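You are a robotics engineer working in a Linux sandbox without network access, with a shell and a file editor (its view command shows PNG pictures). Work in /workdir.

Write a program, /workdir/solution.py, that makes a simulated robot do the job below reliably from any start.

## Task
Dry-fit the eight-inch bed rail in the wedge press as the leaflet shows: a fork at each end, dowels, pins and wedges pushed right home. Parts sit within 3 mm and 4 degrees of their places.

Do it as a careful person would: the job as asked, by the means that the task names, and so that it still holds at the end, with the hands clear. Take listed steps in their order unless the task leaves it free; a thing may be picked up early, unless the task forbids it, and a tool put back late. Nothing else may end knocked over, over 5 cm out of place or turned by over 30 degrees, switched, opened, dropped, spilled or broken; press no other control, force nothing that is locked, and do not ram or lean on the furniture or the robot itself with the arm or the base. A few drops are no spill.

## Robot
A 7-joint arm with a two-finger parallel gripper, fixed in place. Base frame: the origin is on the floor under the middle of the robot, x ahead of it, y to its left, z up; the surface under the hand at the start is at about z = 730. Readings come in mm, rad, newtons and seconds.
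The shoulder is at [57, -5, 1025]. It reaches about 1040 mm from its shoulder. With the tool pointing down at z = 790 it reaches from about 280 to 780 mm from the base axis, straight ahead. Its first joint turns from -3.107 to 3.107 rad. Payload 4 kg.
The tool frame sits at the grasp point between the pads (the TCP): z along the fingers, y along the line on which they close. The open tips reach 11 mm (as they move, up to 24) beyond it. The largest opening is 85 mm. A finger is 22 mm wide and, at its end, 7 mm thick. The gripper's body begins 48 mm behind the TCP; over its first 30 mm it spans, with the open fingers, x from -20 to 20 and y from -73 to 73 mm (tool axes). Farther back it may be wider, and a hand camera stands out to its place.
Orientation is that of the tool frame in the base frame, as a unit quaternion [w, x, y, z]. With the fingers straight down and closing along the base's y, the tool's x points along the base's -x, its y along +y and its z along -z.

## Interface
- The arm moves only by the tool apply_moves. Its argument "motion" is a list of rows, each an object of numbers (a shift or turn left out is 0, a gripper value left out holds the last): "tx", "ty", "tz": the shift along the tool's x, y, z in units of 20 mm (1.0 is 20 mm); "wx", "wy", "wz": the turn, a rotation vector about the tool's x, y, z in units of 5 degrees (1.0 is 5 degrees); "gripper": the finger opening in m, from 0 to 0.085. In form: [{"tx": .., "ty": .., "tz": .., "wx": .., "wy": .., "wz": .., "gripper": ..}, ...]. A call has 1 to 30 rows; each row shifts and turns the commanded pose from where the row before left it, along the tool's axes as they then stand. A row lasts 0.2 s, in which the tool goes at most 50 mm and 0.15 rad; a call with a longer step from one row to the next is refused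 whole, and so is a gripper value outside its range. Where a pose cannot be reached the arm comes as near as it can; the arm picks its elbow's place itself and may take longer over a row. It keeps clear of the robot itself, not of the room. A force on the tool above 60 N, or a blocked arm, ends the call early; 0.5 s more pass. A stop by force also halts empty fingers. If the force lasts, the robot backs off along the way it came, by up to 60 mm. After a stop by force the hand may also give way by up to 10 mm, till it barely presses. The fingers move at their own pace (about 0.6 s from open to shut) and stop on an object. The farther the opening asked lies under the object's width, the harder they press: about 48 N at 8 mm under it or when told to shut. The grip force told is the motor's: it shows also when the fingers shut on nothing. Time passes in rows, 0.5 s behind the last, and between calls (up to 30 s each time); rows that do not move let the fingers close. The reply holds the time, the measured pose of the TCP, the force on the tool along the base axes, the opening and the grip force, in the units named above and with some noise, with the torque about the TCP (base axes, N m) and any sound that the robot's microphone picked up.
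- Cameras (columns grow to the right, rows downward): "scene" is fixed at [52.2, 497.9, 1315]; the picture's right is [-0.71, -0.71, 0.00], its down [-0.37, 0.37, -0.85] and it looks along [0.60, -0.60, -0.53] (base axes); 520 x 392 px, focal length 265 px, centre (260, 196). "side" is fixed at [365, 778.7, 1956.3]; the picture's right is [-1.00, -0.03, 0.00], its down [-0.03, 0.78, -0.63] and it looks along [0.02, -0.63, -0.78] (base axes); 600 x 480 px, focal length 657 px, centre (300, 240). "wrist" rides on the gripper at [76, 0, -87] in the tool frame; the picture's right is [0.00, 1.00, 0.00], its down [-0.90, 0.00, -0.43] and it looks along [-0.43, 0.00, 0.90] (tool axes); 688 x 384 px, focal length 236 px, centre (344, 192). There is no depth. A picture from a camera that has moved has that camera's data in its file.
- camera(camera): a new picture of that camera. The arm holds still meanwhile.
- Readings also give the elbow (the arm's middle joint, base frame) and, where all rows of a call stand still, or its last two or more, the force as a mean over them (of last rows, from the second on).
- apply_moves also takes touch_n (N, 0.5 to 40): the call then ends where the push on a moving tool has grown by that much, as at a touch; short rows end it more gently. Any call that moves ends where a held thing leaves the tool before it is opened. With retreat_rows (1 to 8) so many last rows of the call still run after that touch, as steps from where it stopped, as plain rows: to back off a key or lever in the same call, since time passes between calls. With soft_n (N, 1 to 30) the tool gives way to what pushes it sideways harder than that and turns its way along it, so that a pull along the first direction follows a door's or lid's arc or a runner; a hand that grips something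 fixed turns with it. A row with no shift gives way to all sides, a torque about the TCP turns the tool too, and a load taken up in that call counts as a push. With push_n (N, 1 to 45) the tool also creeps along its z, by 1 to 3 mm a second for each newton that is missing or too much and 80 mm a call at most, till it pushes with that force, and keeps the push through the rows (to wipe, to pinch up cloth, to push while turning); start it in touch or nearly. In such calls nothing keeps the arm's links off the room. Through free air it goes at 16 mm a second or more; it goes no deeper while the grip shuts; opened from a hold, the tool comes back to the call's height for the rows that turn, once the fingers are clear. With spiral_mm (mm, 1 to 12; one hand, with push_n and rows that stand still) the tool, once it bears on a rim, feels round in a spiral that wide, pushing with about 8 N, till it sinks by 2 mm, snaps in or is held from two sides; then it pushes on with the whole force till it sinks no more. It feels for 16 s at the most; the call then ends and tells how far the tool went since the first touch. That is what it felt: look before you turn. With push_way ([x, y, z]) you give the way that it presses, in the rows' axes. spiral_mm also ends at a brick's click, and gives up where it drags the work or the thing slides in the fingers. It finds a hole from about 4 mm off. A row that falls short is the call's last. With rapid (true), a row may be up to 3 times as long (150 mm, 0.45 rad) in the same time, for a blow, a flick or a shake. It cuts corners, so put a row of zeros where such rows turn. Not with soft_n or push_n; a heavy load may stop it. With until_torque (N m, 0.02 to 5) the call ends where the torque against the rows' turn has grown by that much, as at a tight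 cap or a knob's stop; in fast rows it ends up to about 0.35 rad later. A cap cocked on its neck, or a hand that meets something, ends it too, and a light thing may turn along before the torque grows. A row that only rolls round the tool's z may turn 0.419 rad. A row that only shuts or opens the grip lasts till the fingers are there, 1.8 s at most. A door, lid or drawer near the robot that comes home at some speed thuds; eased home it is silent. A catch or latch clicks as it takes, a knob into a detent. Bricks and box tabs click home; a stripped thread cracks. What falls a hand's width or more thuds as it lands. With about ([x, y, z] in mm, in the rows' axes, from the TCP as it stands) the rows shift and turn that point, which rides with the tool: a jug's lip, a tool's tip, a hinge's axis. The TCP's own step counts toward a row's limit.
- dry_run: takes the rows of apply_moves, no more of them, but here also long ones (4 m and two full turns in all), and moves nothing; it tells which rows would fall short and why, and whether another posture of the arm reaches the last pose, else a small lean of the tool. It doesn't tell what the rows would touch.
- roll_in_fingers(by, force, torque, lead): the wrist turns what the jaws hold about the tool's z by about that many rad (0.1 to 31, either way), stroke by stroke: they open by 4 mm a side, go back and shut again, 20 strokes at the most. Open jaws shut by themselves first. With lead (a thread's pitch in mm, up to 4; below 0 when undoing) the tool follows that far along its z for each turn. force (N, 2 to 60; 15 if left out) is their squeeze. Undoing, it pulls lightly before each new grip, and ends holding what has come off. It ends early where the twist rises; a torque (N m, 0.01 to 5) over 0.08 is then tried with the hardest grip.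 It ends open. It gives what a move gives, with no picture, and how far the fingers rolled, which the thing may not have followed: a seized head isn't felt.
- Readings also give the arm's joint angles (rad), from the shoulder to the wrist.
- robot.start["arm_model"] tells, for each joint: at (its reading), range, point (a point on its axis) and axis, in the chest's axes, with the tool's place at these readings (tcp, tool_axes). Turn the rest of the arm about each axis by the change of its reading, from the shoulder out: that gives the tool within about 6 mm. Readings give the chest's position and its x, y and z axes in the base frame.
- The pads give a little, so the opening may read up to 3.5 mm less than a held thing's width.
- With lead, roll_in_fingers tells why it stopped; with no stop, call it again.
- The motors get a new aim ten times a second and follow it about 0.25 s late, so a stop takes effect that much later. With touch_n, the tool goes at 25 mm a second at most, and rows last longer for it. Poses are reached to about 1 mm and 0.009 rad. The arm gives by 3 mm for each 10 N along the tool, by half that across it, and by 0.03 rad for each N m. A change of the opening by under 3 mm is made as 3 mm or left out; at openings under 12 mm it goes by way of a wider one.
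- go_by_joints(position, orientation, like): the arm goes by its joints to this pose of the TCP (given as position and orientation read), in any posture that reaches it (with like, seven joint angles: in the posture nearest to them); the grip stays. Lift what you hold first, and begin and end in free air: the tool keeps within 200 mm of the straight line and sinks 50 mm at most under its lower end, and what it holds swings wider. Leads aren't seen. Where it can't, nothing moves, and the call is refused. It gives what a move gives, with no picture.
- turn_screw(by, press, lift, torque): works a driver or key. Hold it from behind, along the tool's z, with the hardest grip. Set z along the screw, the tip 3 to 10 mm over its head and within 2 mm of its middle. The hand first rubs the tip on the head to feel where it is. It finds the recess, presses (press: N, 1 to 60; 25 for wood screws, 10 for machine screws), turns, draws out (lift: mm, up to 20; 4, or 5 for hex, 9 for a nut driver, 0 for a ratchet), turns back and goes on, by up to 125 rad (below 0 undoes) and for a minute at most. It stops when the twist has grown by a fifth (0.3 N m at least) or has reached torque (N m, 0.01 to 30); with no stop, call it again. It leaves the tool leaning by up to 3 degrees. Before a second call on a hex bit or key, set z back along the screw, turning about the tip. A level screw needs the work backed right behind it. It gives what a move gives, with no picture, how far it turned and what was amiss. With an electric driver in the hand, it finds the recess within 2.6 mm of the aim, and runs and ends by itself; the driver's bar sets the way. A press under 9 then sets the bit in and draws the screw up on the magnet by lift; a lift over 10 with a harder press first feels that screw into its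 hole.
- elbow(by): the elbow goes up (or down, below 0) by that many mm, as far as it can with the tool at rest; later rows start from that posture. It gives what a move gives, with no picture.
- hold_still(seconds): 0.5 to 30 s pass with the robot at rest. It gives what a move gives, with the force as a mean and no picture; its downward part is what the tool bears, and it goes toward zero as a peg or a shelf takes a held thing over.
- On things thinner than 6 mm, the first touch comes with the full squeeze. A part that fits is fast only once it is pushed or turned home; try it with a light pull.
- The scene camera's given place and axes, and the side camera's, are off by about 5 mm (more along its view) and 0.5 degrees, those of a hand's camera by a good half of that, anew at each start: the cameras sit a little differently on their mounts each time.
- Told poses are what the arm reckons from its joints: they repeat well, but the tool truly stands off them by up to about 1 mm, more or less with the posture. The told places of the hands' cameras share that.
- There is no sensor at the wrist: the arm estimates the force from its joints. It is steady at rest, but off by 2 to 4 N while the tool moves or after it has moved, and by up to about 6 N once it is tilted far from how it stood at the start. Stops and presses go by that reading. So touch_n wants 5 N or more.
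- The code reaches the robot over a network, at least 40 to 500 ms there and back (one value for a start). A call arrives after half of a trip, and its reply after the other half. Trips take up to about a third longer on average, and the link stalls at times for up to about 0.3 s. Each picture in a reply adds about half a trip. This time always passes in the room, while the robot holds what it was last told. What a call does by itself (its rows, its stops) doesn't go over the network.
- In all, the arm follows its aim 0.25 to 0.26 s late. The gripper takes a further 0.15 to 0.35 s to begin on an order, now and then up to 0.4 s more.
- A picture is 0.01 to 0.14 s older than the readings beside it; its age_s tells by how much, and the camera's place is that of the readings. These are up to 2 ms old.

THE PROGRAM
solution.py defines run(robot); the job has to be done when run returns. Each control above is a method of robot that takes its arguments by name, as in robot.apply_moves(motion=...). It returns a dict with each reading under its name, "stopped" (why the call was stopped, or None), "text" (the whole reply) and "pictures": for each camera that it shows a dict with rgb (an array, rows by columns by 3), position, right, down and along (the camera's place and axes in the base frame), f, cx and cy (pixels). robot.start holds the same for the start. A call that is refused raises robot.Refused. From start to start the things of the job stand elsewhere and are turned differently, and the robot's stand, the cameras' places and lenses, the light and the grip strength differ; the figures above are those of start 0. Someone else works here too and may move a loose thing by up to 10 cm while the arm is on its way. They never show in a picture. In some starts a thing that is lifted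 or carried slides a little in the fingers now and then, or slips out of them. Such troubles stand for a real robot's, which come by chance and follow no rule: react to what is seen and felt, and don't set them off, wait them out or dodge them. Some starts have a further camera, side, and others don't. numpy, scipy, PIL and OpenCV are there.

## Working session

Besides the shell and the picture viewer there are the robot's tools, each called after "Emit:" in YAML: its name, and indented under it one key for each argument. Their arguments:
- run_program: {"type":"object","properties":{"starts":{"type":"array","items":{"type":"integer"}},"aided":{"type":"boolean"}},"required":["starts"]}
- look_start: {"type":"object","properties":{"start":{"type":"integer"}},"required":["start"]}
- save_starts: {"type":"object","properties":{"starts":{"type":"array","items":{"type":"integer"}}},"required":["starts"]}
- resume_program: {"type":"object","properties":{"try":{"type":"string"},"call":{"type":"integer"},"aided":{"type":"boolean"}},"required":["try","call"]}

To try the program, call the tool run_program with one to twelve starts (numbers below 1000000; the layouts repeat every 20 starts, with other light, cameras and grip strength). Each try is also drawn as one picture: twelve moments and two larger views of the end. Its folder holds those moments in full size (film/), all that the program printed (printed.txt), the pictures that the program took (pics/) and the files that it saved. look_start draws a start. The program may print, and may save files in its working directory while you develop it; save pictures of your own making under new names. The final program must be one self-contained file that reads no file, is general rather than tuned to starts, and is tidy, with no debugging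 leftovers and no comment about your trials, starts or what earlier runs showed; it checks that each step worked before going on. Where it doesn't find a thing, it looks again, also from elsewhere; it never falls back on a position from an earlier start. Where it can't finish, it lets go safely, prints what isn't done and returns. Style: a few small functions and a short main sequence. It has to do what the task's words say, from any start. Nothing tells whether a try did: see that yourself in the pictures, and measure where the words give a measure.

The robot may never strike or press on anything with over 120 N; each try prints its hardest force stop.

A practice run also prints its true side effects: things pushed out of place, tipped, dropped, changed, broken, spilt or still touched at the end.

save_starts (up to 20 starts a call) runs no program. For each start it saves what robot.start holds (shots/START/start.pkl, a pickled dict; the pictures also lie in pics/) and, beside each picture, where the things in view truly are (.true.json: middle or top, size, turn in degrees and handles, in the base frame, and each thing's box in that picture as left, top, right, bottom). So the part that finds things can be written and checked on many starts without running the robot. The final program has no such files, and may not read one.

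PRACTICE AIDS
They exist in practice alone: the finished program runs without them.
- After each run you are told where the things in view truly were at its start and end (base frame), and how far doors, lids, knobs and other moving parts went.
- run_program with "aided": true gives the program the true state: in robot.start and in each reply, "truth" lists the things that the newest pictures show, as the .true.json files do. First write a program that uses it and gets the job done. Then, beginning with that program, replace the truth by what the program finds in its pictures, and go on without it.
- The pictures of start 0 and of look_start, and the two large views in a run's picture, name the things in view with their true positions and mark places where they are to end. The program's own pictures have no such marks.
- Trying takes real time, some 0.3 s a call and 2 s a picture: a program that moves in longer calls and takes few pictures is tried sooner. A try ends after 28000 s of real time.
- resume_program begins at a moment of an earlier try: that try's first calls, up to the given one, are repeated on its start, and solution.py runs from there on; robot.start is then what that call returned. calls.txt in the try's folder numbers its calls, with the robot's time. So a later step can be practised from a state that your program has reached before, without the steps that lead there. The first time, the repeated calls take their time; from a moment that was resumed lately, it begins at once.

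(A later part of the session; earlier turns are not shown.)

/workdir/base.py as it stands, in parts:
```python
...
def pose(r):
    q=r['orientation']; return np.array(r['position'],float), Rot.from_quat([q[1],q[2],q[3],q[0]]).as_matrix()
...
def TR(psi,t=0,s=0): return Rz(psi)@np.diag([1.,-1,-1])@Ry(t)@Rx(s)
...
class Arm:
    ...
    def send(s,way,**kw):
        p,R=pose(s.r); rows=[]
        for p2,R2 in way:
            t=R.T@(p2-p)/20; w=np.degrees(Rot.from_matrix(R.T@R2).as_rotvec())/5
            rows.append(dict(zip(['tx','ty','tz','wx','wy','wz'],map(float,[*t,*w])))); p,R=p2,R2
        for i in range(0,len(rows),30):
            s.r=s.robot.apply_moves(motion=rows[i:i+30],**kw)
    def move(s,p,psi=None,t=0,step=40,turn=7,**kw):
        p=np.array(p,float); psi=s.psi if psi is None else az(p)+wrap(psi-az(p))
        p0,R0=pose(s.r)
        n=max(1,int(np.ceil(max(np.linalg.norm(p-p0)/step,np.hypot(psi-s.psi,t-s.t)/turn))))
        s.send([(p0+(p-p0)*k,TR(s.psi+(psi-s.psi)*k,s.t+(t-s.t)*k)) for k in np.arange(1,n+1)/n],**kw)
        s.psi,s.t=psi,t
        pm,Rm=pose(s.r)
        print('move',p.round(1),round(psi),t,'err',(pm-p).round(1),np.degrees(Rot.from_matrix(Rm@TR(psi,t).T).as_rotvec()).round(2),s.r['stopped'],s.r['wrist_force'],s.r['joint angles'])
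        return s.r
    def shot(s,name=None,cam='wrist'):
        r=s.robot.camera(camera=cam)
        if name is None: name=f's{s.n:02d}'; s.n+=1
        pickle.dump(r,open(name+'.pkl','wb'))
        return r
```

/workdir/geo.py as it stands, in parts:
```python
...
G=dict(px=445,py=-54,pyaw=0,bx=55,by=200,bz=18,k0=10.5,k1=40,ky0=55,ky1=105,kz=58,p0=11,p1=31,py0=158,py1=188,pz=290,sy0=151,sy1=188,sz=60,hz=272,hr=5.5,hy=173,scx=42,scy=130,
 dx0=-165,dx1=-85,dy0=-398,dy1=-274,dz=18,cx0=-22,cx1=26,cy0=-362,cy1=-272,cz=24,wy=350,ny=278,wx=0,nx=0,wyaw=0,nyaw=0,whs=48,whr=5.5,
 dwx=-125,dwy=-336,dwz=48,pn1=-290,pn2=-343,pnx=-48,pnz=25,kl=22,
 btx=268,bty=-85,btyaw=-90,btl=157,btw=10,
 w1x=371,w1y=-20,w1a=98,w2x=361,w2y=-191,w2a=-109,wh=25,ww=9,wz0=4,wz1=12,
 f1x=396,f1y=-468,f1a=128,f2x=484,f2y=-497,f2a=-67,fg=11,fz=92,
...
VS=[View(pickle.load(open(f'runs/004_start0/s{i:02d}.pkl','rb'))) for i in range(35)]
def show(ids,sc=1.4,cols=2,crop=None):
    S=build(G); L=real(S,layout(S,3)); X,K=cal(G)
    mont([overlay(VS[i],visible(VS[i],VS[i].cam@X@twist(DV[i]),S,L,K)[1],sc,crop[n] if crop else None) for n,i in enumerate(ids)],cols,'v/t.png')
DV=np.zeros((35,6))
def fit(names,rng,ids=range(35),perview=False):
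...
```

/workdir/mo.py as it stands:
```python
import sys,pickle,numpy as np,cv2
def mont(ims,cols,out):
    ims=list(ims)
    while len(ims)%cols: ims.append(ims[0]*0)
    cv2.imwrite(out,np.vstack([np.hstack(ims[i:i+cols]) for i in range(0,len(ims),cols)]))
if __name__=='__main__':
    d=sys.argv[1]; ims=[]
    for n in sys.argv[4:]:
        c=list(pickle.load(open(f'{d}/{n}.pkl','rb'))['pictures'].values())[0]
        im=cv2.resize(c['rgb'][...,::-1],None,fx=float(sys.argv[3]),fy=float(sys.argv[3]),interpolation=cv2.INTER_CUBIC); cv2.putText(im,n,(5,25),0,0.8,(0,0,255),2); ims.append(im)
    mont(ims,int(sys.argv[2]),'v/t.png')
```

View /workdir/v/t.png

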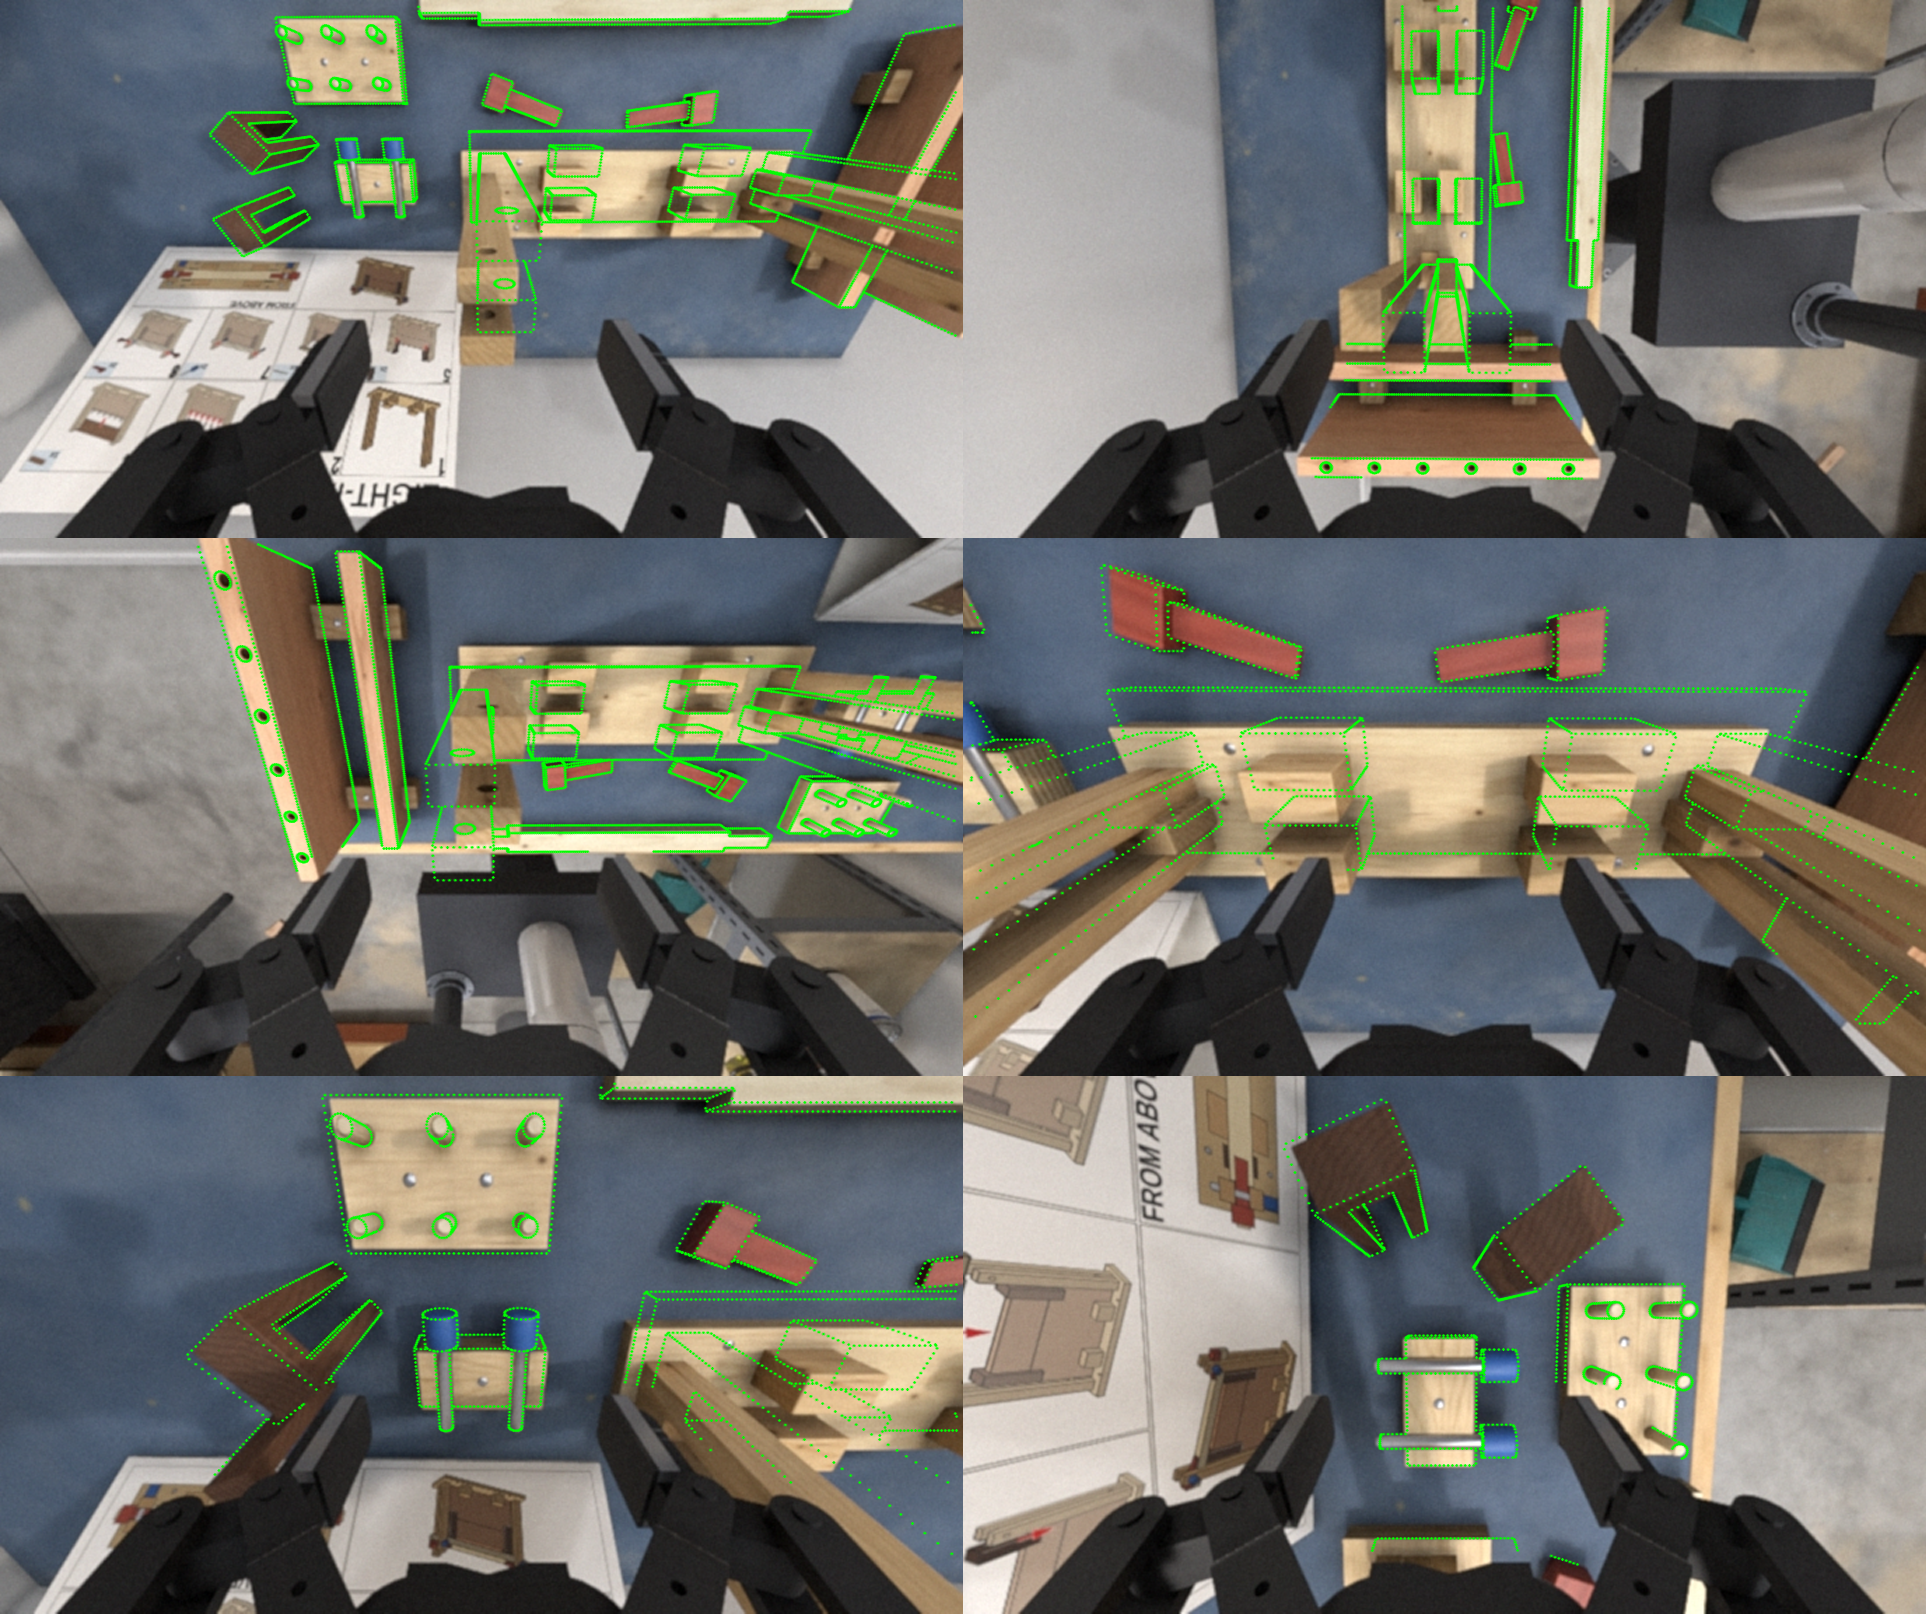

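```bash
cd /workdir; cat > fit1.py <<'E'
from geo import *
G['px']+=21; G['py']-=11
for k in 'dx0 dx1 cx0 cx1 wx nx dwx pnx'.split(): G[k]-=21
for k in 'dy0 dy1 cy0 cy1 wy ny dwy pn1 pn2'.split(): G[k]+=11
base=['px','py','pyaw','c0','c1','c2','c3','c4','c5']+'dx0 dx1 cx0 cx1 wx nx dwx pnx dy0 dy1 cy0 cy1 wy ny dwy pn1 pn2'.split()
for r in (8,6,4): fit(base,r)
al=[k for k in G if k not in ('scx','scy')]
for r in (6,5,4,3,3,2,2): fit(al,r)
print({k:round(v,2) if k[0]!='K' else round(v,4) for k,v in G.items()})
for r in (2,2,1.5,1.5): fit(al,r,perview=1)
print({k:round(v,2) if k[0]!='K' else round(v,4) for k,v in G.items()})
print(DV.std(0))
json.dump(G,open('G.json','w')); np.save('DV.npy',DV)
show([0,5,23,25],1.4)
E
time python3 fit1.py
```

```text
8 68876 0.688 2.21
6 69113 0.488 0.46
4 66791 0.428 0.18
6 69541 0.473 1.94
5 70293 0.345 1.41
4 69683 0.31 0.78
3 67706 0.285 0.34
3 67649 0.279 0.26
2 62533 0.25 0.16
2 62418 0.247 0.11
{'px': 466.75, 'py': -65.1, 'pyaw': -0.04, 'bx': 55.35, 'by': 200.37, 'bz': 17.58, 'k0': 10.31, 'k1': 39.69, 'ky0': 55.57, 'ky1': 104.55, 'kz': 54.76, 'p0': 10.18, 'p1': 30.06, 'py0': 158.3, 'py1': 187.92, 'pz': 294.65, 'sy0': 151.86, 'sy1': 187.78, 'sz': 56.7, 'hz': 273.02, 'hr': 5.13, 'hy': 173.05, 'scx': 42, 'scy': 130, 'dx0': -185.28, 'dx1': -108.52, 'dy0': -385.49, 'dy1': -264.52, 'dz': 17.52, 'cx0': -41.44, 'cx1': 7.32, 'cy0': -350.25, 'cy1': -259.68, 'cz': 25.24, 'wy': 360.84, 'ny': 289.0, 'wx': -22.04, 'nx': -21.94, 'wyaw': -0.05, 'nyaw': -0.04, 'whs': 48.03, 'whr': 4.13, 'dwx': -147.08, 'dwy': -325.07, 'dwz': 46.25, 'pn1': -278.38, 'pn2': -331.61, 'pnx': -68.49, 'pnz': 24.57, 'kl': 22.02, 'btx': 268.01, 'bty': -84.89, 'btyaw': -89.69, 'btl': 156.96, 'btw': 9.57, 'w1x': 370.76, 'w1y': -20.46, 'w1a': 98.29, 'w2x': 361.07, 'w2y': -190.4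, 'w2a': -109.14, 'wh': 24.91, 'ww': 8.98, 'wz0': 5.66, 'wz1': 11.85, 'f1x': 395.64, 'f1y': -468.8, 'f1a': 128.24, 'f2x': 483.43, 'f2y': -497.32, 'f2a': -67.42, 'fg': 10.29, 'fz': 89.59, 'c0': -1.18, 'c1': 1.28, 'c2': -1.25, 'c3': 0.15, 'c4': 0.11, 'c5': -0.03, 'K0': 0.0006, 'K1': 0.0139, 'K2': 0.0485, 'K3': -0.0}
2 62358 0.245 0.43
2 63194 0.221 0.21
1.5 58969 0.195 0.05
1.5 58907 0.191 0.05
{'px': 466.91, 'py': -65.15, 'pyaw': -0.06, 'bx': 55.45, 'by': 200.56, 'bz': 17.68, 'k0': 10.28, 'k1': 39.77, 'ky0': 55.66, 'ky1': 104.67, 'kz': 54.84, 'p0': 10.19, 'p1': 30.06, 'py0': 158.48, 'py1': 188.05, 'pz': 295.13, 'sy0': 152.08, 'sy1': 187.92, 'sz': 56.75, 'hz': 273.69, 'hr': 5.05, 'hy': 173.18, 'scx': 42, 'scy': 130, 'dx0': -185.53, 'dx1': -108.55, 'dy0': -386.0, 'dy1': -264.84, 'dz': 17.63, 'cx0': -41.48, 'cx1': 7.44, 'cy0': -350.7, 'cy1': -260.0, 'cz': 25.49, 'wy': 361.3, 'ny': 289.24, 'wx': -22.25, 'nx': -21.86, 'wyaw': -0.03, 'nyaw': -0.03, 'whs': 48.14, 'whr': 4.04, 'dwx': -147.19, 'dwy': -325.49, 'dwz': 46.21, 'pn1': -278.71, 'pn2': -331.98, 'pnx': -68.61, 'pnz': 24.79, 'kl': 22.12, 'btx': 267.97, 'bty': -85.07, 'btyaw': -89.72, 'btl': 157.07, 'btw': 9.6, 'w1x': 370.85, 'w1y': -20.48, 'w1a': 98.26, 'w2x': 361.11, 'w2y': -190.66, 'w2a': -109.16, 'wh': 24.88, 'ww': 9.03, 'wz0': 5.67, 'wz1': 11.89, 'f1x': 395.79, 'f1y': -469.35, 'f1a': 128.23, 'f2x': 483.61, 'f2y': -497.96, 'f2a': -67.68, 'fg': 10.35, 'fz': 89.8, 'c0': -1.14, 'c1': 1.47, 'c2': -1.83, 'c3': 0.17, 'c4': 0.09, 'c5': -0.03, 'K0': 0.0004, 'K1': 0.0128, 'K2': 0.1025, 'K3': 0.0004}
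[0.23193003 0.26239278 0.1756972  0.03163648 0.04346864 0.03434743]
real	0m44.656s
user	1m6.207s
sys	0m0.224s
```

View /workdir/v/t.png

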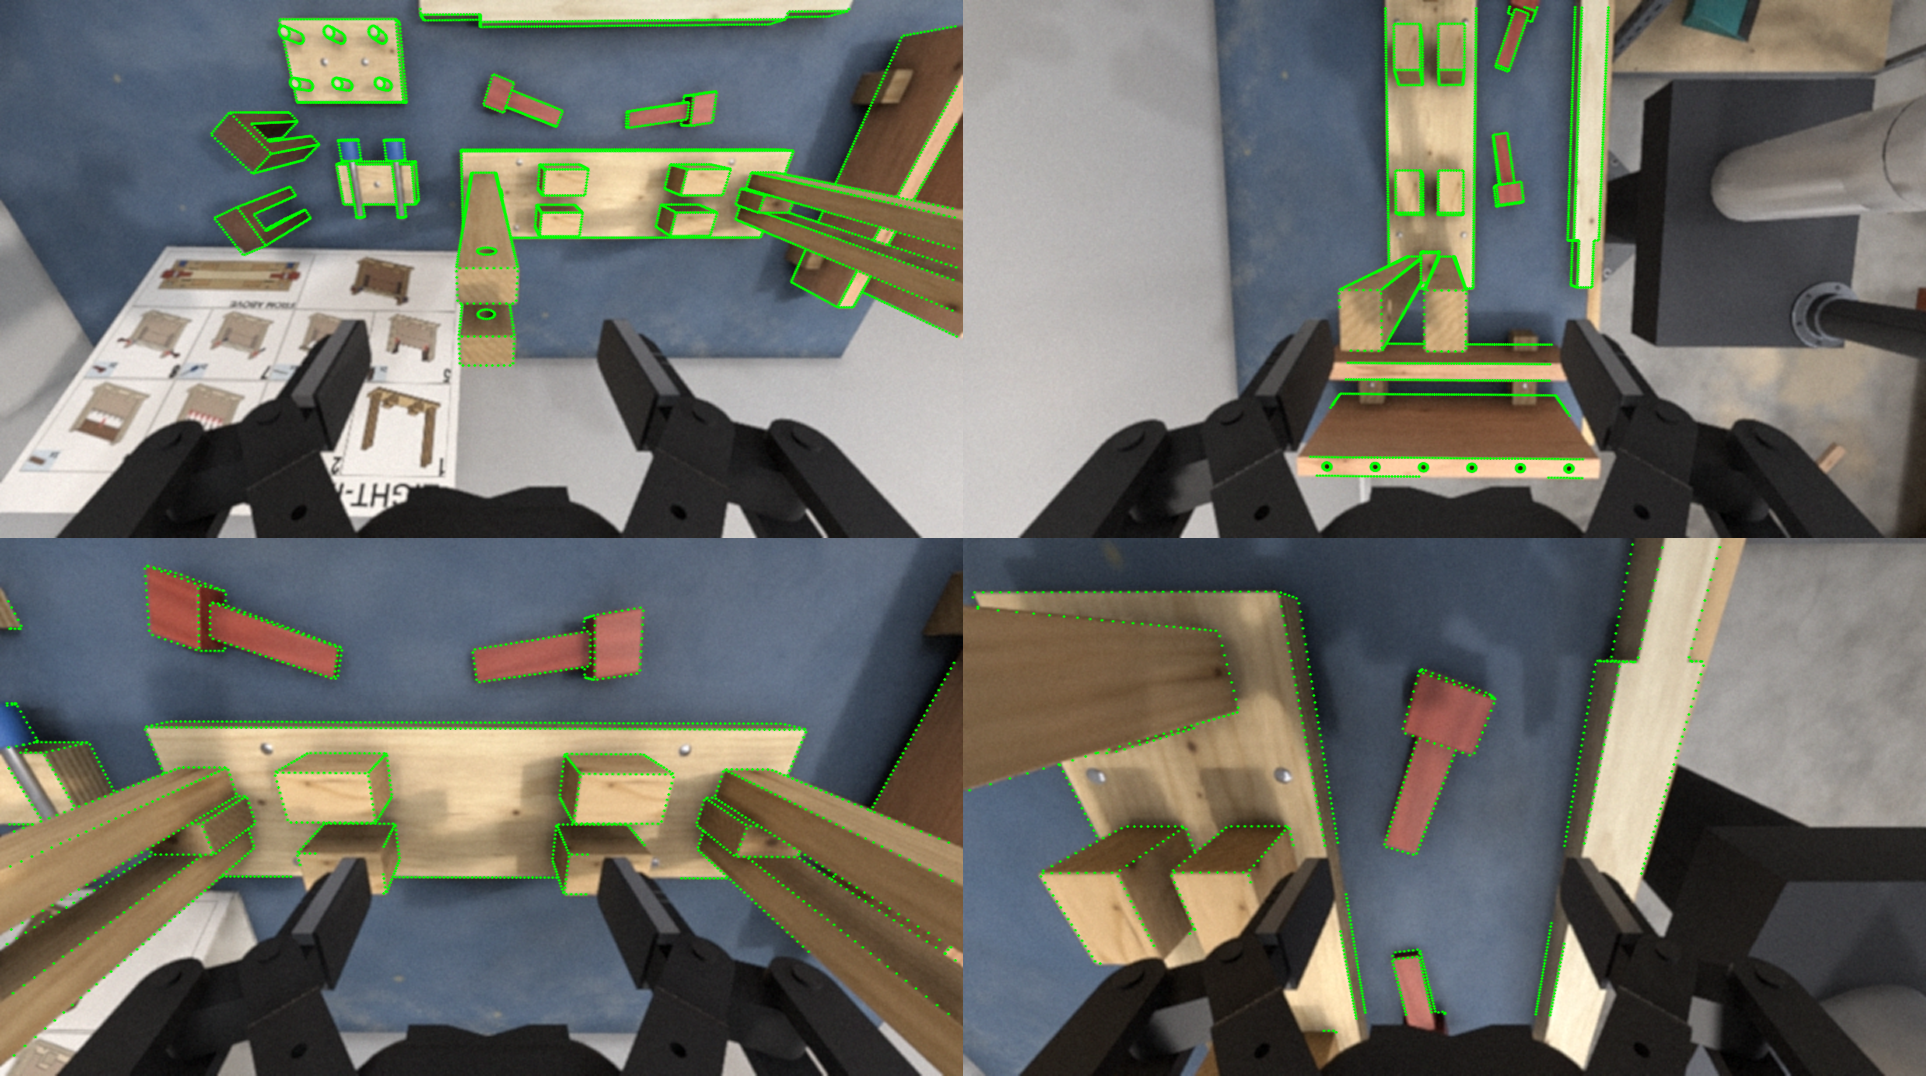

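```bash
cd /workdir; cat > fit2.py <<'E'
import geo,vis0
from geo import *
DV[:]=np.load('DV.npy')
gam=float(sys.argv[1])
for v in VS: v.img=cv2.GaussianBlur((v.rgb/255.).astype(np.float32)**gam,(0,0),0.6)
def search(v,uv,n,rng):
    s=np.arange(-rng-1,rng+1.01,0.5); t=np.c_[n[:,1],-n[:,0]]; pr=0
    for k in (-1,0,1):
        m=(uv[:,None]+k*t[:,None]+s[None,:,None]*n[:,None]).astype(np.float32)
        pr=pr+cv2.remap(v.img,m[...,0],m[...,1],cv2.INTER_CUBIC,borderMode=cv2.BORDER_REPLICATE)/3
    g=np.linalg.norm(pr[:,2:]-pr[:,:-2],axis=2); s=s[1:-1]
    pg=255*np.maximum(pr,1e-4)**(1/gam); h=np.linalg.norm(pg[:,2:]-pg[:,:-2],axis=2)
    pk=(g[:,1:-1]>=g[:,:-2])&(g[:,1:-1]>g[:,2:]); sc=np.where(pk,np.minimum(h[:,1:-1],30)*np.exp(-.5*(s[1:-1]/(rng*.7))**2),0)
    j=sc.argmax(1)+1; r=np.arange(len(uv)); a,b,c=g[r,j-1],g[r,j],g[r,j+1]
    d=s[j]+0.25*(a-c)/(a-2*b+c-1e-9)
    return d,np.where(sc.max(1)>0,np.clip((h[r,j]-4)/16,0,1),0)
geo.search=search
al=[k for k in G if k not in ('scx','scy','K0','K1','K2','K3')]
for k in ('K0','K1','K2','K3'): G[k]=0
for r in (3,2,2,2,1.5,1.5,1.5): fit(al,r,perview=3)
print({k:round(v,2) for k,v in G.items()})
print(DV.std(0))
json.dump(G,open(f'G{gam}.json','w')); np.save(f'DV{gam}.npy',DV)
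E
export OMP_NUM_THREADS=1 OPENBLAS_NUM_THREADS=1; (python3 fit2.py 2.2 | tail -3 > a.txt &  python3 fit2.py 1.6 | tail -3 > b.txt; wait); cat a.txt b.txt
python3 - <<'E'
import pickle,cv2,numpy as np
from mo import mont
def cr(n,x,y,w=110,h=75):
    im=pickle.load(open(f'runs/004_start0/s{n:02d}.pkl','rb'))['pictures']['wrist']['rgb'][y:y+h,x:x+w,::-1]
    return cv2.resize(im,(550,375),interpolation=cv2.INTER_CUBIC)
mont([cr(14,250,60),cr(0,290,170),cr(31,285,190),cr(32,380,10),cr(22,230,10,165,112),cr(31,230,15,165,112)],3,'v/t.png')
E
```

```text
1.5 59398 0.144 0.02
{'px': 466.84, 'py': -65.22, 'pyaw': -0.05, 'bx': 55.02, 'by': 200.14, 'bz': 17.81, 'k0': 10.5, 'k1': 39.75, 'ky0': 55.66, 'ky1': 104.55, 'kz': 55.32, 'p0': 10.32, 'p1': 30.07, 'py0': 158.37, 'py1': 187.96, 'pz': 295.24, 'sy0': 151.84, 'sy1': 188.13, 'sz': 57.01, 'hz': 273.79, 'hr': 5.38, 'hy': 173.13, 'scx': 42, 'scy': 130, 'dx0': -185.26, 'dx1': -108.93, 'dy0': -385.54, 'dy1': -265.14, 'dz': 17.92, 'cx0': -40.97, 'cx1': 6.94, 'cy0': -350.15, 'cy1': -260.27, 'cz': 25.81, 'wy': 361.35, 'ny': 289.26, 'wx': -22.07, 'nx': -22.07, 'wyaw': -0.03, 'nyaw': -0.03, 'whs': 48.17, 'whr': 4.67, 'dwx': -147.06, 'dwy': -325.52, 'dwz': 46.23, 'pn1': -278.84, 'pn2': -332.21, 'pnx': -68.62, 'pnz': 24.94, 'kl': 22.18, 'btx': 267.68, 'bty': -85.05, 'btyaw': -89.68, 'btl': 156.74, 'btw': 9.37, 'w1x': 370.9, 'w1y': -20.74, 'w1a': 98.18, 'w2x': 361.17, 'w2y': -190.44, 'w2a': -109.1, 'wh': 24.46, 'ww': 8.71, 'wz0': 6.01, 'wz1': 11.95, 'f1x': 395.44, 'f1y': -469.1, 'f1a': 127.93, 'f2x': 483.42, 'f2y': -497.49, 'f2a': -67.07, 'fg': 10.44, 'fz': 90.67, 'c0': -1.2, 'c1': 1.53, 'c2': -1.84, 'c3': 0.18, 'c4': 0.1, 'c5': -0.03, 'K0': 0, 'K1': 0, 'K2': 0, 'K3': 0}
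[0.16956968 0.2131673  0.19188002 0.03478147 0.03576037 0.02964423]
1.5 59618 0.158 0.02
{'px': 466.85, 'py': -65.18, 'pyaw': -0.05, 'bx': 55.21, 'by': 200.3, 'bz': 17.74, 'k0': 10.4, 'k1': 39.76, 'ky0': 55.65, 'ky1': 104.59, 'kz': 55.11, 'p0': 10.26, 'p1': 30.07, 'py0': 158.4, 'py1': 187.96, 'pz': 295.08, 'sy0': 151.91, 'sy1': 188.03, 'sz': 56.84, 'hz': 273.6, 'hr': 5.24, 'hy': 173.15, 'scx': 42, 'scy': 130, 'dx0': -185.34, 'dx1': -108.74, 'dy0': -385.65, 'dy1': -264.94, 'dz': 17.79, 'cx0': -41.21, 'cx1': 7.14, 'cy0': -350.32, 'cy1': -260.09, 'cz': 25.66, 'wy': 361.26, 'ny': 289.2, 'wx': -22.12, 'nx': -21.99, 'wyaw': -0.02, 'nyaw': -0.03, 'whs': 48.12, 'whr': 4.39, 'dwx': -147.1, 'dwy': -325.44, 'dwz': 46.16, 'pn1': -278.72, 'pn2': -332.05, 'pnx': -68.68, 'pnz': 24.85, 'kl': 22.22, 'btx': 267.81, 'bty': -85.04, 'btyaw': -89.69, 'btl': 156.86, 'btw': 9.47, 'w1x': 370.86, 'w1y': -20.62, 'w1a': 98.25, 'w2x': 361.13, 'w2y': -190.51, 'w2a': -109.14, 'wh': 24.72, 'ww': 8.87, 'wz0': 5.78, 'wz1': 11.98, 'f1x': 395.6, 'f1y': -469.11, 'f1a': 128.15, 'f2x': 483.45, 'f2y': -497.6, 'f2a': -67.4, 'fg': 10.38, 'fz': 90.21, 'c0': -1.17, 'c1': 1.48, 'c2': -1.69, 'c3': 0.18, 'c4': 0.1, 'c5': -0.03, 'K0': 0, 'K1': 0, 'K2': 0, 'K3': 0}
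[0.16806274 0.19218524 0.17814196 0.02841195 0.03407861 0.028186  ]
```

View /workdir/v/t.png

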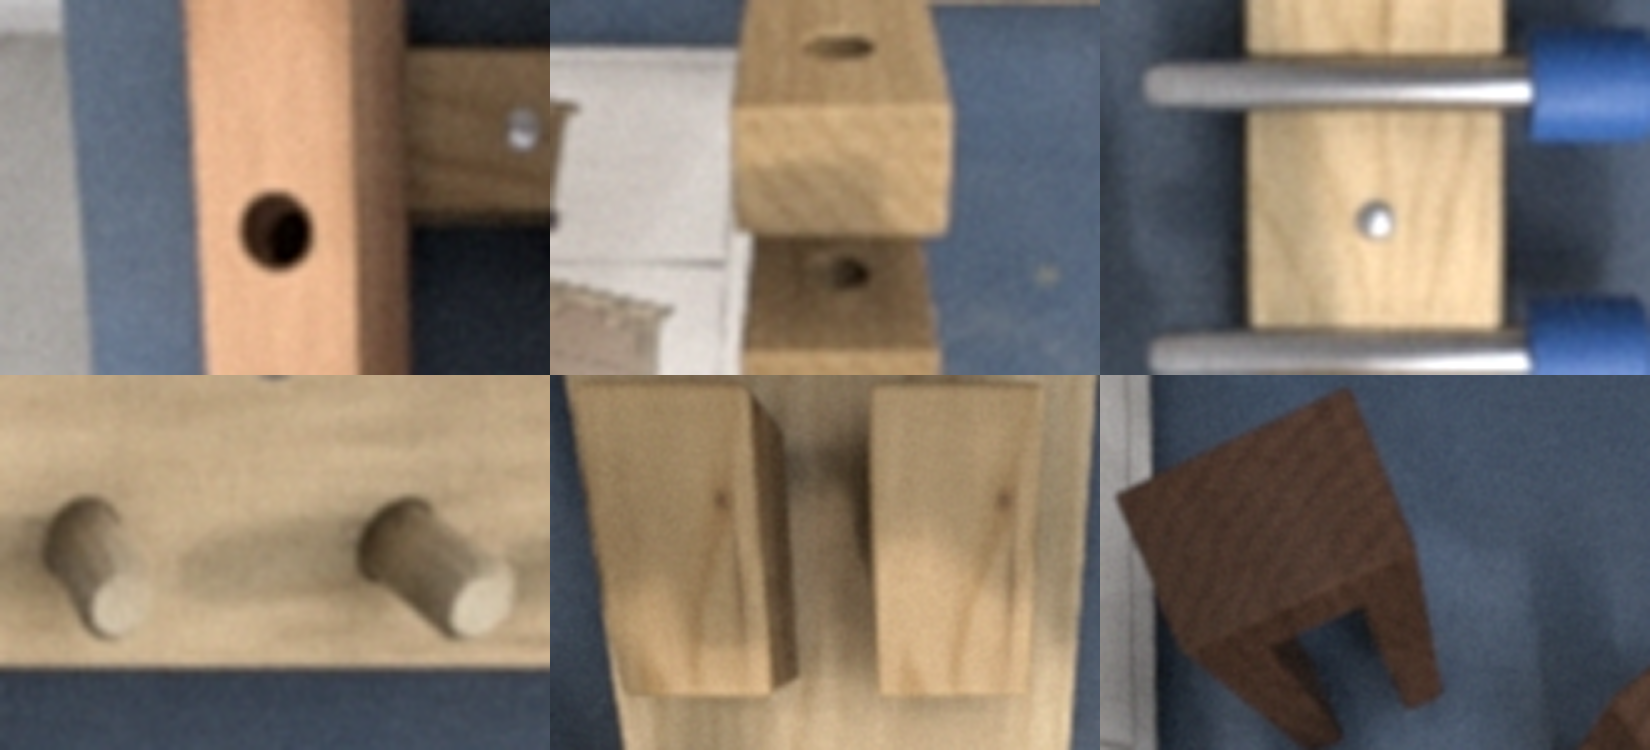

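```bash
cd /workdir; cp G2.2.json G.json; cp DV2.2.npy DV.npy; cat > t1.py <<'E'
import os,time
def run(robot):
    print(os.getcwd(), os.path.exists('/workdir/G.json'))
    a=Arm(robot)
    def rep(tag,p,R):
        pm,Rm=pose(a.r); print(tag,a.r['time_s'],(pm-p).round(1),np.degrees(Rot.from_matrix(Rm@R.T).as_rotvec()).round(2),a.r['wrist_force'],a.r['wrist_torque'],a.r['stopped'])
    p=np.array([467,-65,1080.]); a.move(p,-90); R=TR(-90)
    for i in range(2): a.r=robot.hold_still(seconds=1); rep('hold',p,R)
    for i in range(3): a.r=robot.apply_moves(motion=[{}]); rep('zero',p,R)
    for i in range(5): a.send([(p,R)]); rep('corr',p,R)
    for i in range(6): a.r=robot.apply_moves(motion=[{'ty':0.015}]); rep('y.3',p,R)
    for i in range(6): a.r=robot.apply_moves(motion=[{'ty':-0.015}]); rep('y-.3',p,R)
    for i in range(5): a.r=robot.apply_moves(motion=[{'wz':0.03}]); rep('wz.15',p,R)
    for i in range(5): a.r=robot.apply_moves(motion=[{'wz':-0.03}]); rep('wz-.15',p,R)
    print(robot.dry_run(motion=[{'tx':20}]))
    a.move([610,-60,1080],0,0); a.move([610,-60,850],0,0)
    for w in (85,60,46,32,20,10,0):
        a.r=robot.apply_moves(motion=[{'gripper':w/1000}]); print(w,a.r['time_s'],a.r['opening'],a.r['gripper_force']); a.shot(f'g{w}')
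    p=np.array([610,-60,765.]);R=TR(0); a.move(p,0)
    a.r=robot.apply_moves(motion=[{'tz':0.1}]*10,touch_n=6); rep('touch',p,R); print(a.r['text'])
    a.r=robot.apply_moves(motion=[{}]*3); rep('zero',p,R)
    for i in range(4): a.r=robot.apply_moves(motion=[{'tz':0.1}]); rep('z2',p,R)
    a.r=robot.apply_moves(motion=[{}]*3); rep('zero',p,R)
    for i in range(5): a.r=robot.apply_moves(motion=[{'tz':-0.1}]); rep('z-2',p,R)
    a.r=robot.apply_moves(motion=[{}]*10,push_n=20); rep('push',p,R); print(a.r['text'][-200:])
    a.r=robot.apply_moves(motion=[{}]*3); rep('zero',p,R)
    a.r=robot.apply_moves(motion=[{'tz':-1}]); rep('up20',p,R)
    a.move([610,-60,1100],0,0); a.move([330,250,1100],0,0); a.shot('a','scene'); a.move([330,250,1100],90,0); a.shot('b','scene')
E
cat base.py t1.py > solution.py
```

```text
(no output)
```

Emit:
run_program:
  starts: [0]

```text
start 0: the program ran to its end; ended at 85 s after 71 calls; force stops 0; side effects: none; picture: runs/005_start0/film.png
truly, at the start (base frame, mm): wide cherry board middle [445.0, 296.0, 805.0], turned 0.0 degrees; narrow cherry board middle [445.0, 224.0, 773.0], turned 0.0 degrees; shouldered batten middle [268.0, -85.0, 741.0], turned -90.0 degrees; walnut fork middle [396.0, -468.0, 782.0], turned 128.0 degrees; steel pin middle [445.0, -344.0, 755.0], turned -90.0 degrees; red wedge middle [371.0, -20.0, 740.0], turned 98.0 degrees; walnut fork middle [484.0, -497.0, 782.0], turned -67.0 degrees; steel pin middle [445.0, -397.0, 755.0], turned -90.0 degrees; red wedge middle [361.0, -191.0, 740.0], turned -109.0 degrees; fluted dowel middle [298.0, -346.0, 756.0], turned -90.0 degrees; fluted dowel middle [298.0, -390.0, 756.0], turned -90.0 degrees; fluted dowel middle [298.0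, -434.0, 756.0], turned -90.0 degrees; fluted dowel middle [342.0, -346.0, 756.0], turned -90.0 degrees; fluted dowel middle [342.0, -390.0, 756.0], turned -90.0 degrees; fluted dowel middle [342.0, -434.0, 756.0], turned -90.0 degrees
truly, at the end (base frame, mm): wide cherry board middle [445.0, 296.0, 805.0], turned 0.0 degrees; narrow cherry board middle [445.0, 224.0, 773.0], turned 0.0 degrees; shouldered batten middle [268.0, -85.0, 741.0], turned -90.0 degrees; walnut fork middle [396.0, -468.0, 782.0], turned 128.0 degrees; steel pin middle [445.0, -344.0, 755.0], turned -90.0 degrees; red wedge middle [371.0, -20.0, 740.0], turned 98.0 degrees; walnut fork middle [484.0, -497.0, 782.0], turned -67.0 degrees; steel pin middle [445.0, -397.0, 755.0], turned -90.0 degrees; red wedge middle [361.0, -191.0, 740.0], turned -109.0 degrees; fluted dowel middle [298.0, -346.0, 756.0], turned -90.0 degrees; fluted dowel middle [298.0, -390.0, 756.0], turned -90.0 degrees; fluted dowel middle [298.0, -434.0, 756.0], turned -90.0 degrees; fluted dowel middle [342.0, -346.0, 756.0], turned -90.0 degrees; fluted dowel middle [342.0, -390.0, 756.0], turned -90.0 degrees; fluted dowel middle [342.0, -434.0, 756.0], turned -90.0 degrees
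ol got
time_s: 58.2
position: [609.6, -60.5, 753.8]
orientation: [0.002, 1.0, 0.0, 0.001]
wrist_force: [-2.8, 1.2, 0.8]
wrist_torque: [-0.19, -0.31, 0.19]
opening: 0.0
gripper_force: 35.2
joint angles: [-0.253, 0.925, -0.255, 1.447, 0.288, 0.806, -0.105]
elbow: [383.0, -89.0, 1280.1]
joints allow a turn about the tool's z of: [3.84, -3.665]
chest position: [0.0, -0.1, 1024.8]
chest axes: [[1.0, 0.0, 0.0], [0.0, 1.0, 0.0], [0.0, 0.0, 1.0]]
stopped in row 8: the force on the tool changed by as much as was asked; the commanded pose now lies on the row's line, as far along as the tool got
zero 59.6 [ -0.3  -0.5 -11.1] [-0.23 -0.11  0.11] [-2.6, 1.3, 0.3] [-0.19, -0.31, 0.19] None
z2 60.5 [ -0.3  -0.5 -11.2] [-0.23 -0.11  0.11] [-3.7, 1.3, 3.7] [-0.18, -0.21, 0.2] None
z2 61.5 [ -0.2  -0.5 -11.2] [-0.23 -0.11  0.11] [-5.0, 1.3, 7.2] [-0.19, -0.2, 0.18] None
z2 62.5 [ -0.2  -0.5 -11.2] [-0.23 -0.11  0.11] [-6.5, 1.3, 10.7] [-0.15, -0.18, 0.2] None
z2 63.5 [ -0.2  -0.5 -11.2] [-0.23 -0.11  0.11] [-7.6, 1.4, 14.3] [-0.17, -0.11, 0.18] None
zero 64.8 [ -0.2  -0.5 -11.2] [-0.23 -0.11  0.11] [-7.6, 1.6, 14.3] [-0.17, -0.12, 0.19] None
z-2 65.8 [ -0.2  -0.5 -11.2] [-0.23 -0.11  0.11] [-6.4, 1.3, 11.0] [-0.16, -0.17, 0.18] None
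z-2 66.8 [ -0.2  -0.5 -11.2] [-0.23 -0.11  0.11] [-4.8, 1.3, 7.5] [-0.17, -0.18, 0.2] None
z-2 67.7 [ -0.2  -0.5 -11.2] [-0.23 -0.11  0.11] [-3.9, 1.2, 4.1] [-0.18, -0.27, 0.18] None
z-2 68.7 [ -0.2  -0.5 -11.2] [-0.23 -0.11  0.11] [-2.6, 1.1, 0.7] [-0.18, -0.31, 0.2] None
z-2 69.7 [-0.4 -0.2 -8.6] [-0.23 -0.11  0.11] [1.1, 1.5, -0.5] [-0.19, 0.26, -0.02] None
push 72.5 [ -0.1  -0.2 -11.2] [-0.23 -0.11  0.11] [-6.8, 1.8, 21.0] [-0.21, 0.33, 0.18] None
103]
elbow: [383.1, -88.1, 1279.0]
joints allow a turn about the tool's z of: [3.84, -3.665]
chest position: [-0.5, -0.1, 1024.8]
chest axes: [[1.0, 0.0, 0.0006], [0.0, 1.0, 0.0], [-0.0006, 0.0, 1.0]]
zero 73.8 [ -0.1  -0.2 -11.2] [-0.23 -0.11  0.11] [-6.8, 1.9, 21.0] [-0.21, 0.32, 0.17] None
up20 74.8 [-0.6 -0.2 -3. ] [-0.23 -0.11  0.11] [0.5, 1.9, -1.2] [-0.26, 0.13, -0.04] None
move [ 610.  -60. 1100.] 0 0 err [ 1.4 -1.3  0.5] [0.23 0.23 0.  ] None [0.7, 0.8, -2.7] [-0.229, 0.639, -0.286, 0.806, 0.168, 1.719, 0.021]
move [ 330.  250. 1100.] 0 0 err [-1.3 -0.1 -0.5] [-0.34 -0.11 -0.  ] None [0.5, 1.3, -1.1] [0.3, 0.166, -0.539, 1.531, 0.089, 1.471, -0.841]
move [ 330.  250. 1100.] 90 0 err [0.9 0.4 0. ] [ 0.24  0.08 -0.16] None [-0.2, 1.2, -0.4] [0.105, 0.201, -0.784, 1.522, 0.136, 1.473, 0.679]
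```

```bash
cd /workdir; head -45 runs/005_start0/printed.txt | cut -c1-420
```

```text
/workdir/runs/005_start0 True
move [ 467.  -65. 1080.] -90 0 err [ 0.   0.1 -0.4] [-0.16 -0.    0.16] None [-0.4, 1.5, -1.4] [-0.183, 0.243, -0.031, 1.47, 0.009, 1.429, -1.415]
hold 5.2 [0.  0.  0.1] [ 0.   -0.16  0.08] [0.0, 1.5, -1.5] [-0.12, -0.06, 0.07] None
hold 7.0 [0.  0.  0.1] [ 0.   -0.16  0.08] [-0.1, 1.5, -1.5] [-0.14, -0.07, 0.08] None
zero 8.0 [0.  0.  0.1] [ 0.   -0.16  0.08] [0.1, 1.6, -1.5] [-0.14, -0.05, 0.07] None
zero 8.9 [-0.1  0.   0.1] [ 0.   -0.16  0.08] [0.0, 1.4, -1.5] [-0.12, -0.07, 0.08] None
zero 9.9 [0.  0.  0.1] [ 0.   -0.16  0.08] [0.1, 1.4, -1.4] [-0.12, -0.06, 0.07] None
corr 10.9 [0.  0.  0.1] [ 0.   -0.16  0.08] [0.2, 1.5, -1.4] [-0.13, -0.03, 0.09] None
corr 11.9 [-0.1  0.  -0.8] [-0.08  0.41 -0.32] [-1.3, 0.9, -1.4] [-0.1, -0.12, 0.12] None
corr 12.9 [-0.2 -0.1  0.7] [ 0.24 -0.08  0.16] [0.0, 0.9, -1.3] [-0.12, -0.05, -0.02] None
corr 13.9 [-0.1  0.1 -0.8] [-0.32 -0.    0.16] [-0.6, 0.8, -1.3] [0.0, -0.01, 0.14] None
corr 14.9 [ 0.1 -0.1  0.9] [-0.16 -0.    0.16] [0.0, 1.5, -1.3] [-0.06, 0.0, 0.19] None
y.3 15.8 [0.2 0.4 0.3] [-0.    0.16 -0.16] [0.5, 1.3, -0.3] [0.01, 0.09, 0.1] None
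y.3 16.8 [0.2 0.4 0.3] [-0.    0.16 -0.16] [0.5, 1.2, -0.4] [0.02, 0.1, 0.08] None
y.3 17.8 [0.2 0.4 0.3] [-0.    0.16 -0.16] [0.4, 1.1, -0.3] [0.04, 0.08, 0.11] None
y.3 18.8 [-0.3 -0.6  0.4] [-0.    0.16 -0.16] [-0.3, 2.1, -1.1] [-0.18, -0.08, 0.07] None
y.3 19.7 [-1.4  0.1  0.4] [-0.    0.16 -0.16] [-0.6, 0.6, -1.2] [-0.02, -0.05, 0.04] None
y.3 20.7 [-1.4  0.   0.3] [-0.    0.16 -0.16] [-0.5, 0.7, -1.1] [-0.06, -0.05, 0.04] None
y-.3 21.7 [-1.4  0.   0.4] [-0.    0.16 -0.16] [-0.6, 0.8, -1.1] [-0.07, -0.05, 0.05] None
y-.3 22.7 [-1.4  0.   0.4] [-0.    0.16 -0.16] [-0.4, 0.6, -1.1] [-0.03, -0.03, 0.04] None
y-.3 23.6 [-1.4  0.   0.4] [-0.    0.16 -0.16] [-0.4, 0.8, -1.2] [-0.07, -0.03, 0.07] None
y-.3 24.6 [0.3 0.  0.3] [-0.    0.16 -0.16] [1.1, 0.6, 0.2] [-0.04, 0.27, 0.1] None
y-.3 25.6 [0.2 0.  0.5] [-0.    0.16 -0.16] [1.1, 0.6, 0.4] [-0.04, 0.28, 0.12] None
y-.3 26.6 [0.2 0.  0.4] [-0.    0.16 -0.16] [0.9, 0.8, 0.3] [-0.06, 0.25, 0.12] None
wz.15 27.5 [0.2 0.  0.4] [-0.    0.16 -0.16] [1.1, 0.5, 0.3] [-0.02, 0.27, 0.11] None
wz.15 28.5 [0.2 0.  0.4] [-0.    0.16 -0.16] [1.2, 0.7, 0.3] [-0.04, 0.29, 0.11] None
wz.15 29.5 [0.2 0.  0.4] [-0.    0.16 -0.73] [-0.1, 0.4, -0.5] [-0.03, 0.07, 0.13] None
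wz.15 30.4 [0.2 0.  0.4] [-0.    0.16 -0.73] [-0.3, 0.4, -0.5] [-0.02, 0.06, 0.14] None
wz.15 31.4 [0.2 0.  0.4] [-0.    0.16 -0.73] [-0.1, 0.4, -0.5] [-0.03, 0.08, 0.14] None
wz-.15 32.4 [0.2 0.  0.4] [-0.    0.16 -0.73] [-0.2, 0.4, -0.5] [-0.04, 0.09, 0.15] None
wz-.15 33.4 [0.2 0.  0.4] [-0.    0.16 -0.73] [-0.1, 0.3, -0.6] [-0.02, 0.08, 0.13] None
wz-.15 34.4 [0.2 0.  0.4] [-0.    0.16 -0.73] [-0.1, 0.5, -0.5] [-0.04, 0.09, 0.14] None
wz-.15 35.3 [0.2 0.  0.4] [-0.    0.16 -0.08] [-0.3, 0.7, -1.6] [0.02, -0.13, -0.01] None
wz-.15 36.3 [0.2 0.  0.4] [-0.    0.16 -0.16] [-0.4, 0.5, -1.6] [0.07, -0.15, 0.0] None
{'stopped': None, 'text': 'every row is in reach', 'every row is in reach': '', 'pictures': {}}
move [ 610.  -60. 1080.] 0 0 err [0.7 0.6 0.3] [ 0.46 -0.    0.23] None [-1.3, 0.9, -1.8] [-0.257, 0.632, -0.33, 0.892, 0.185, 1.642, 0.003]
move [610. -60. 850.] 0 0 err [ 0.3 -1.3  0.1] [-0.23 -0.11  0.11] None [-0.7, 1.6, -0.8] [-0.278, 0.785, -0.304, 1.379, 0.255, 1.016, -0.075]
85 43.0 85.1 0.0
60 44.8 60.0 0.2
46 46.6 46.0 0.0
32 48.6 32.3 0.0
20 50.4 20.5 0.1
10 52.2 10.3 0.1
0 54.0 0.0 35.6
move [610. -60. 765.] 0 0 err [-0.2  0.4  0.2] [-0.23 -0.11  0.11] None [0.2, 2.6, -0.8] [-0.255, 0.906, -0.262, 1.443, 0.284, 0.829, -0.103]
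```

```bash
cd /workdir; cat > t1.py <<'E'
def run(robot):
    a=Arm(robot)
    p=np.array([467,-65,950.]); a.move([467,-65,1080],-90); a.move(p,-90); R=TR(-90); c=np.zeros(3); log=[]
    def go(tag,d,n=1,**kw):
        t=R.T@np.array(d)/20/n; c[:]+=d
        a.r=robot.apply_moves(motion=[dict(tx=t[0],ty=t[1],tz=t[2])]*n,**kw)
        pm,Rm=pose(a.r); print(tag,c.round(1),'err',(pm-p-c).round(1),np.degrees(Rot.from_matrix(Rm@R.T).as_rotvec()).round(1),a.r['joint angles'],a.r['wrist_force'])
    for i in range(10): go('z',[0,0,-2.])
    for i in range(3): go('up',[0,0,10.]); go('dn',[0,0,-10.])
    for i in range(3): go('x+',[5.,0,0]); go('x-',[-5.,0,0])
    for i in range(14): go('x.5',[.5,0,0])
    for i in range(4): go('touch',[0,0,-5.],5,touch_n=10)
    for i in range(4): go('soft',[0,0,-5.],5,soft_n=10)
    for i in range(4): go('slow',[0,0,-5.],20)
E
cat base.py t1.py > solution.py
```

```text
(no output)
```

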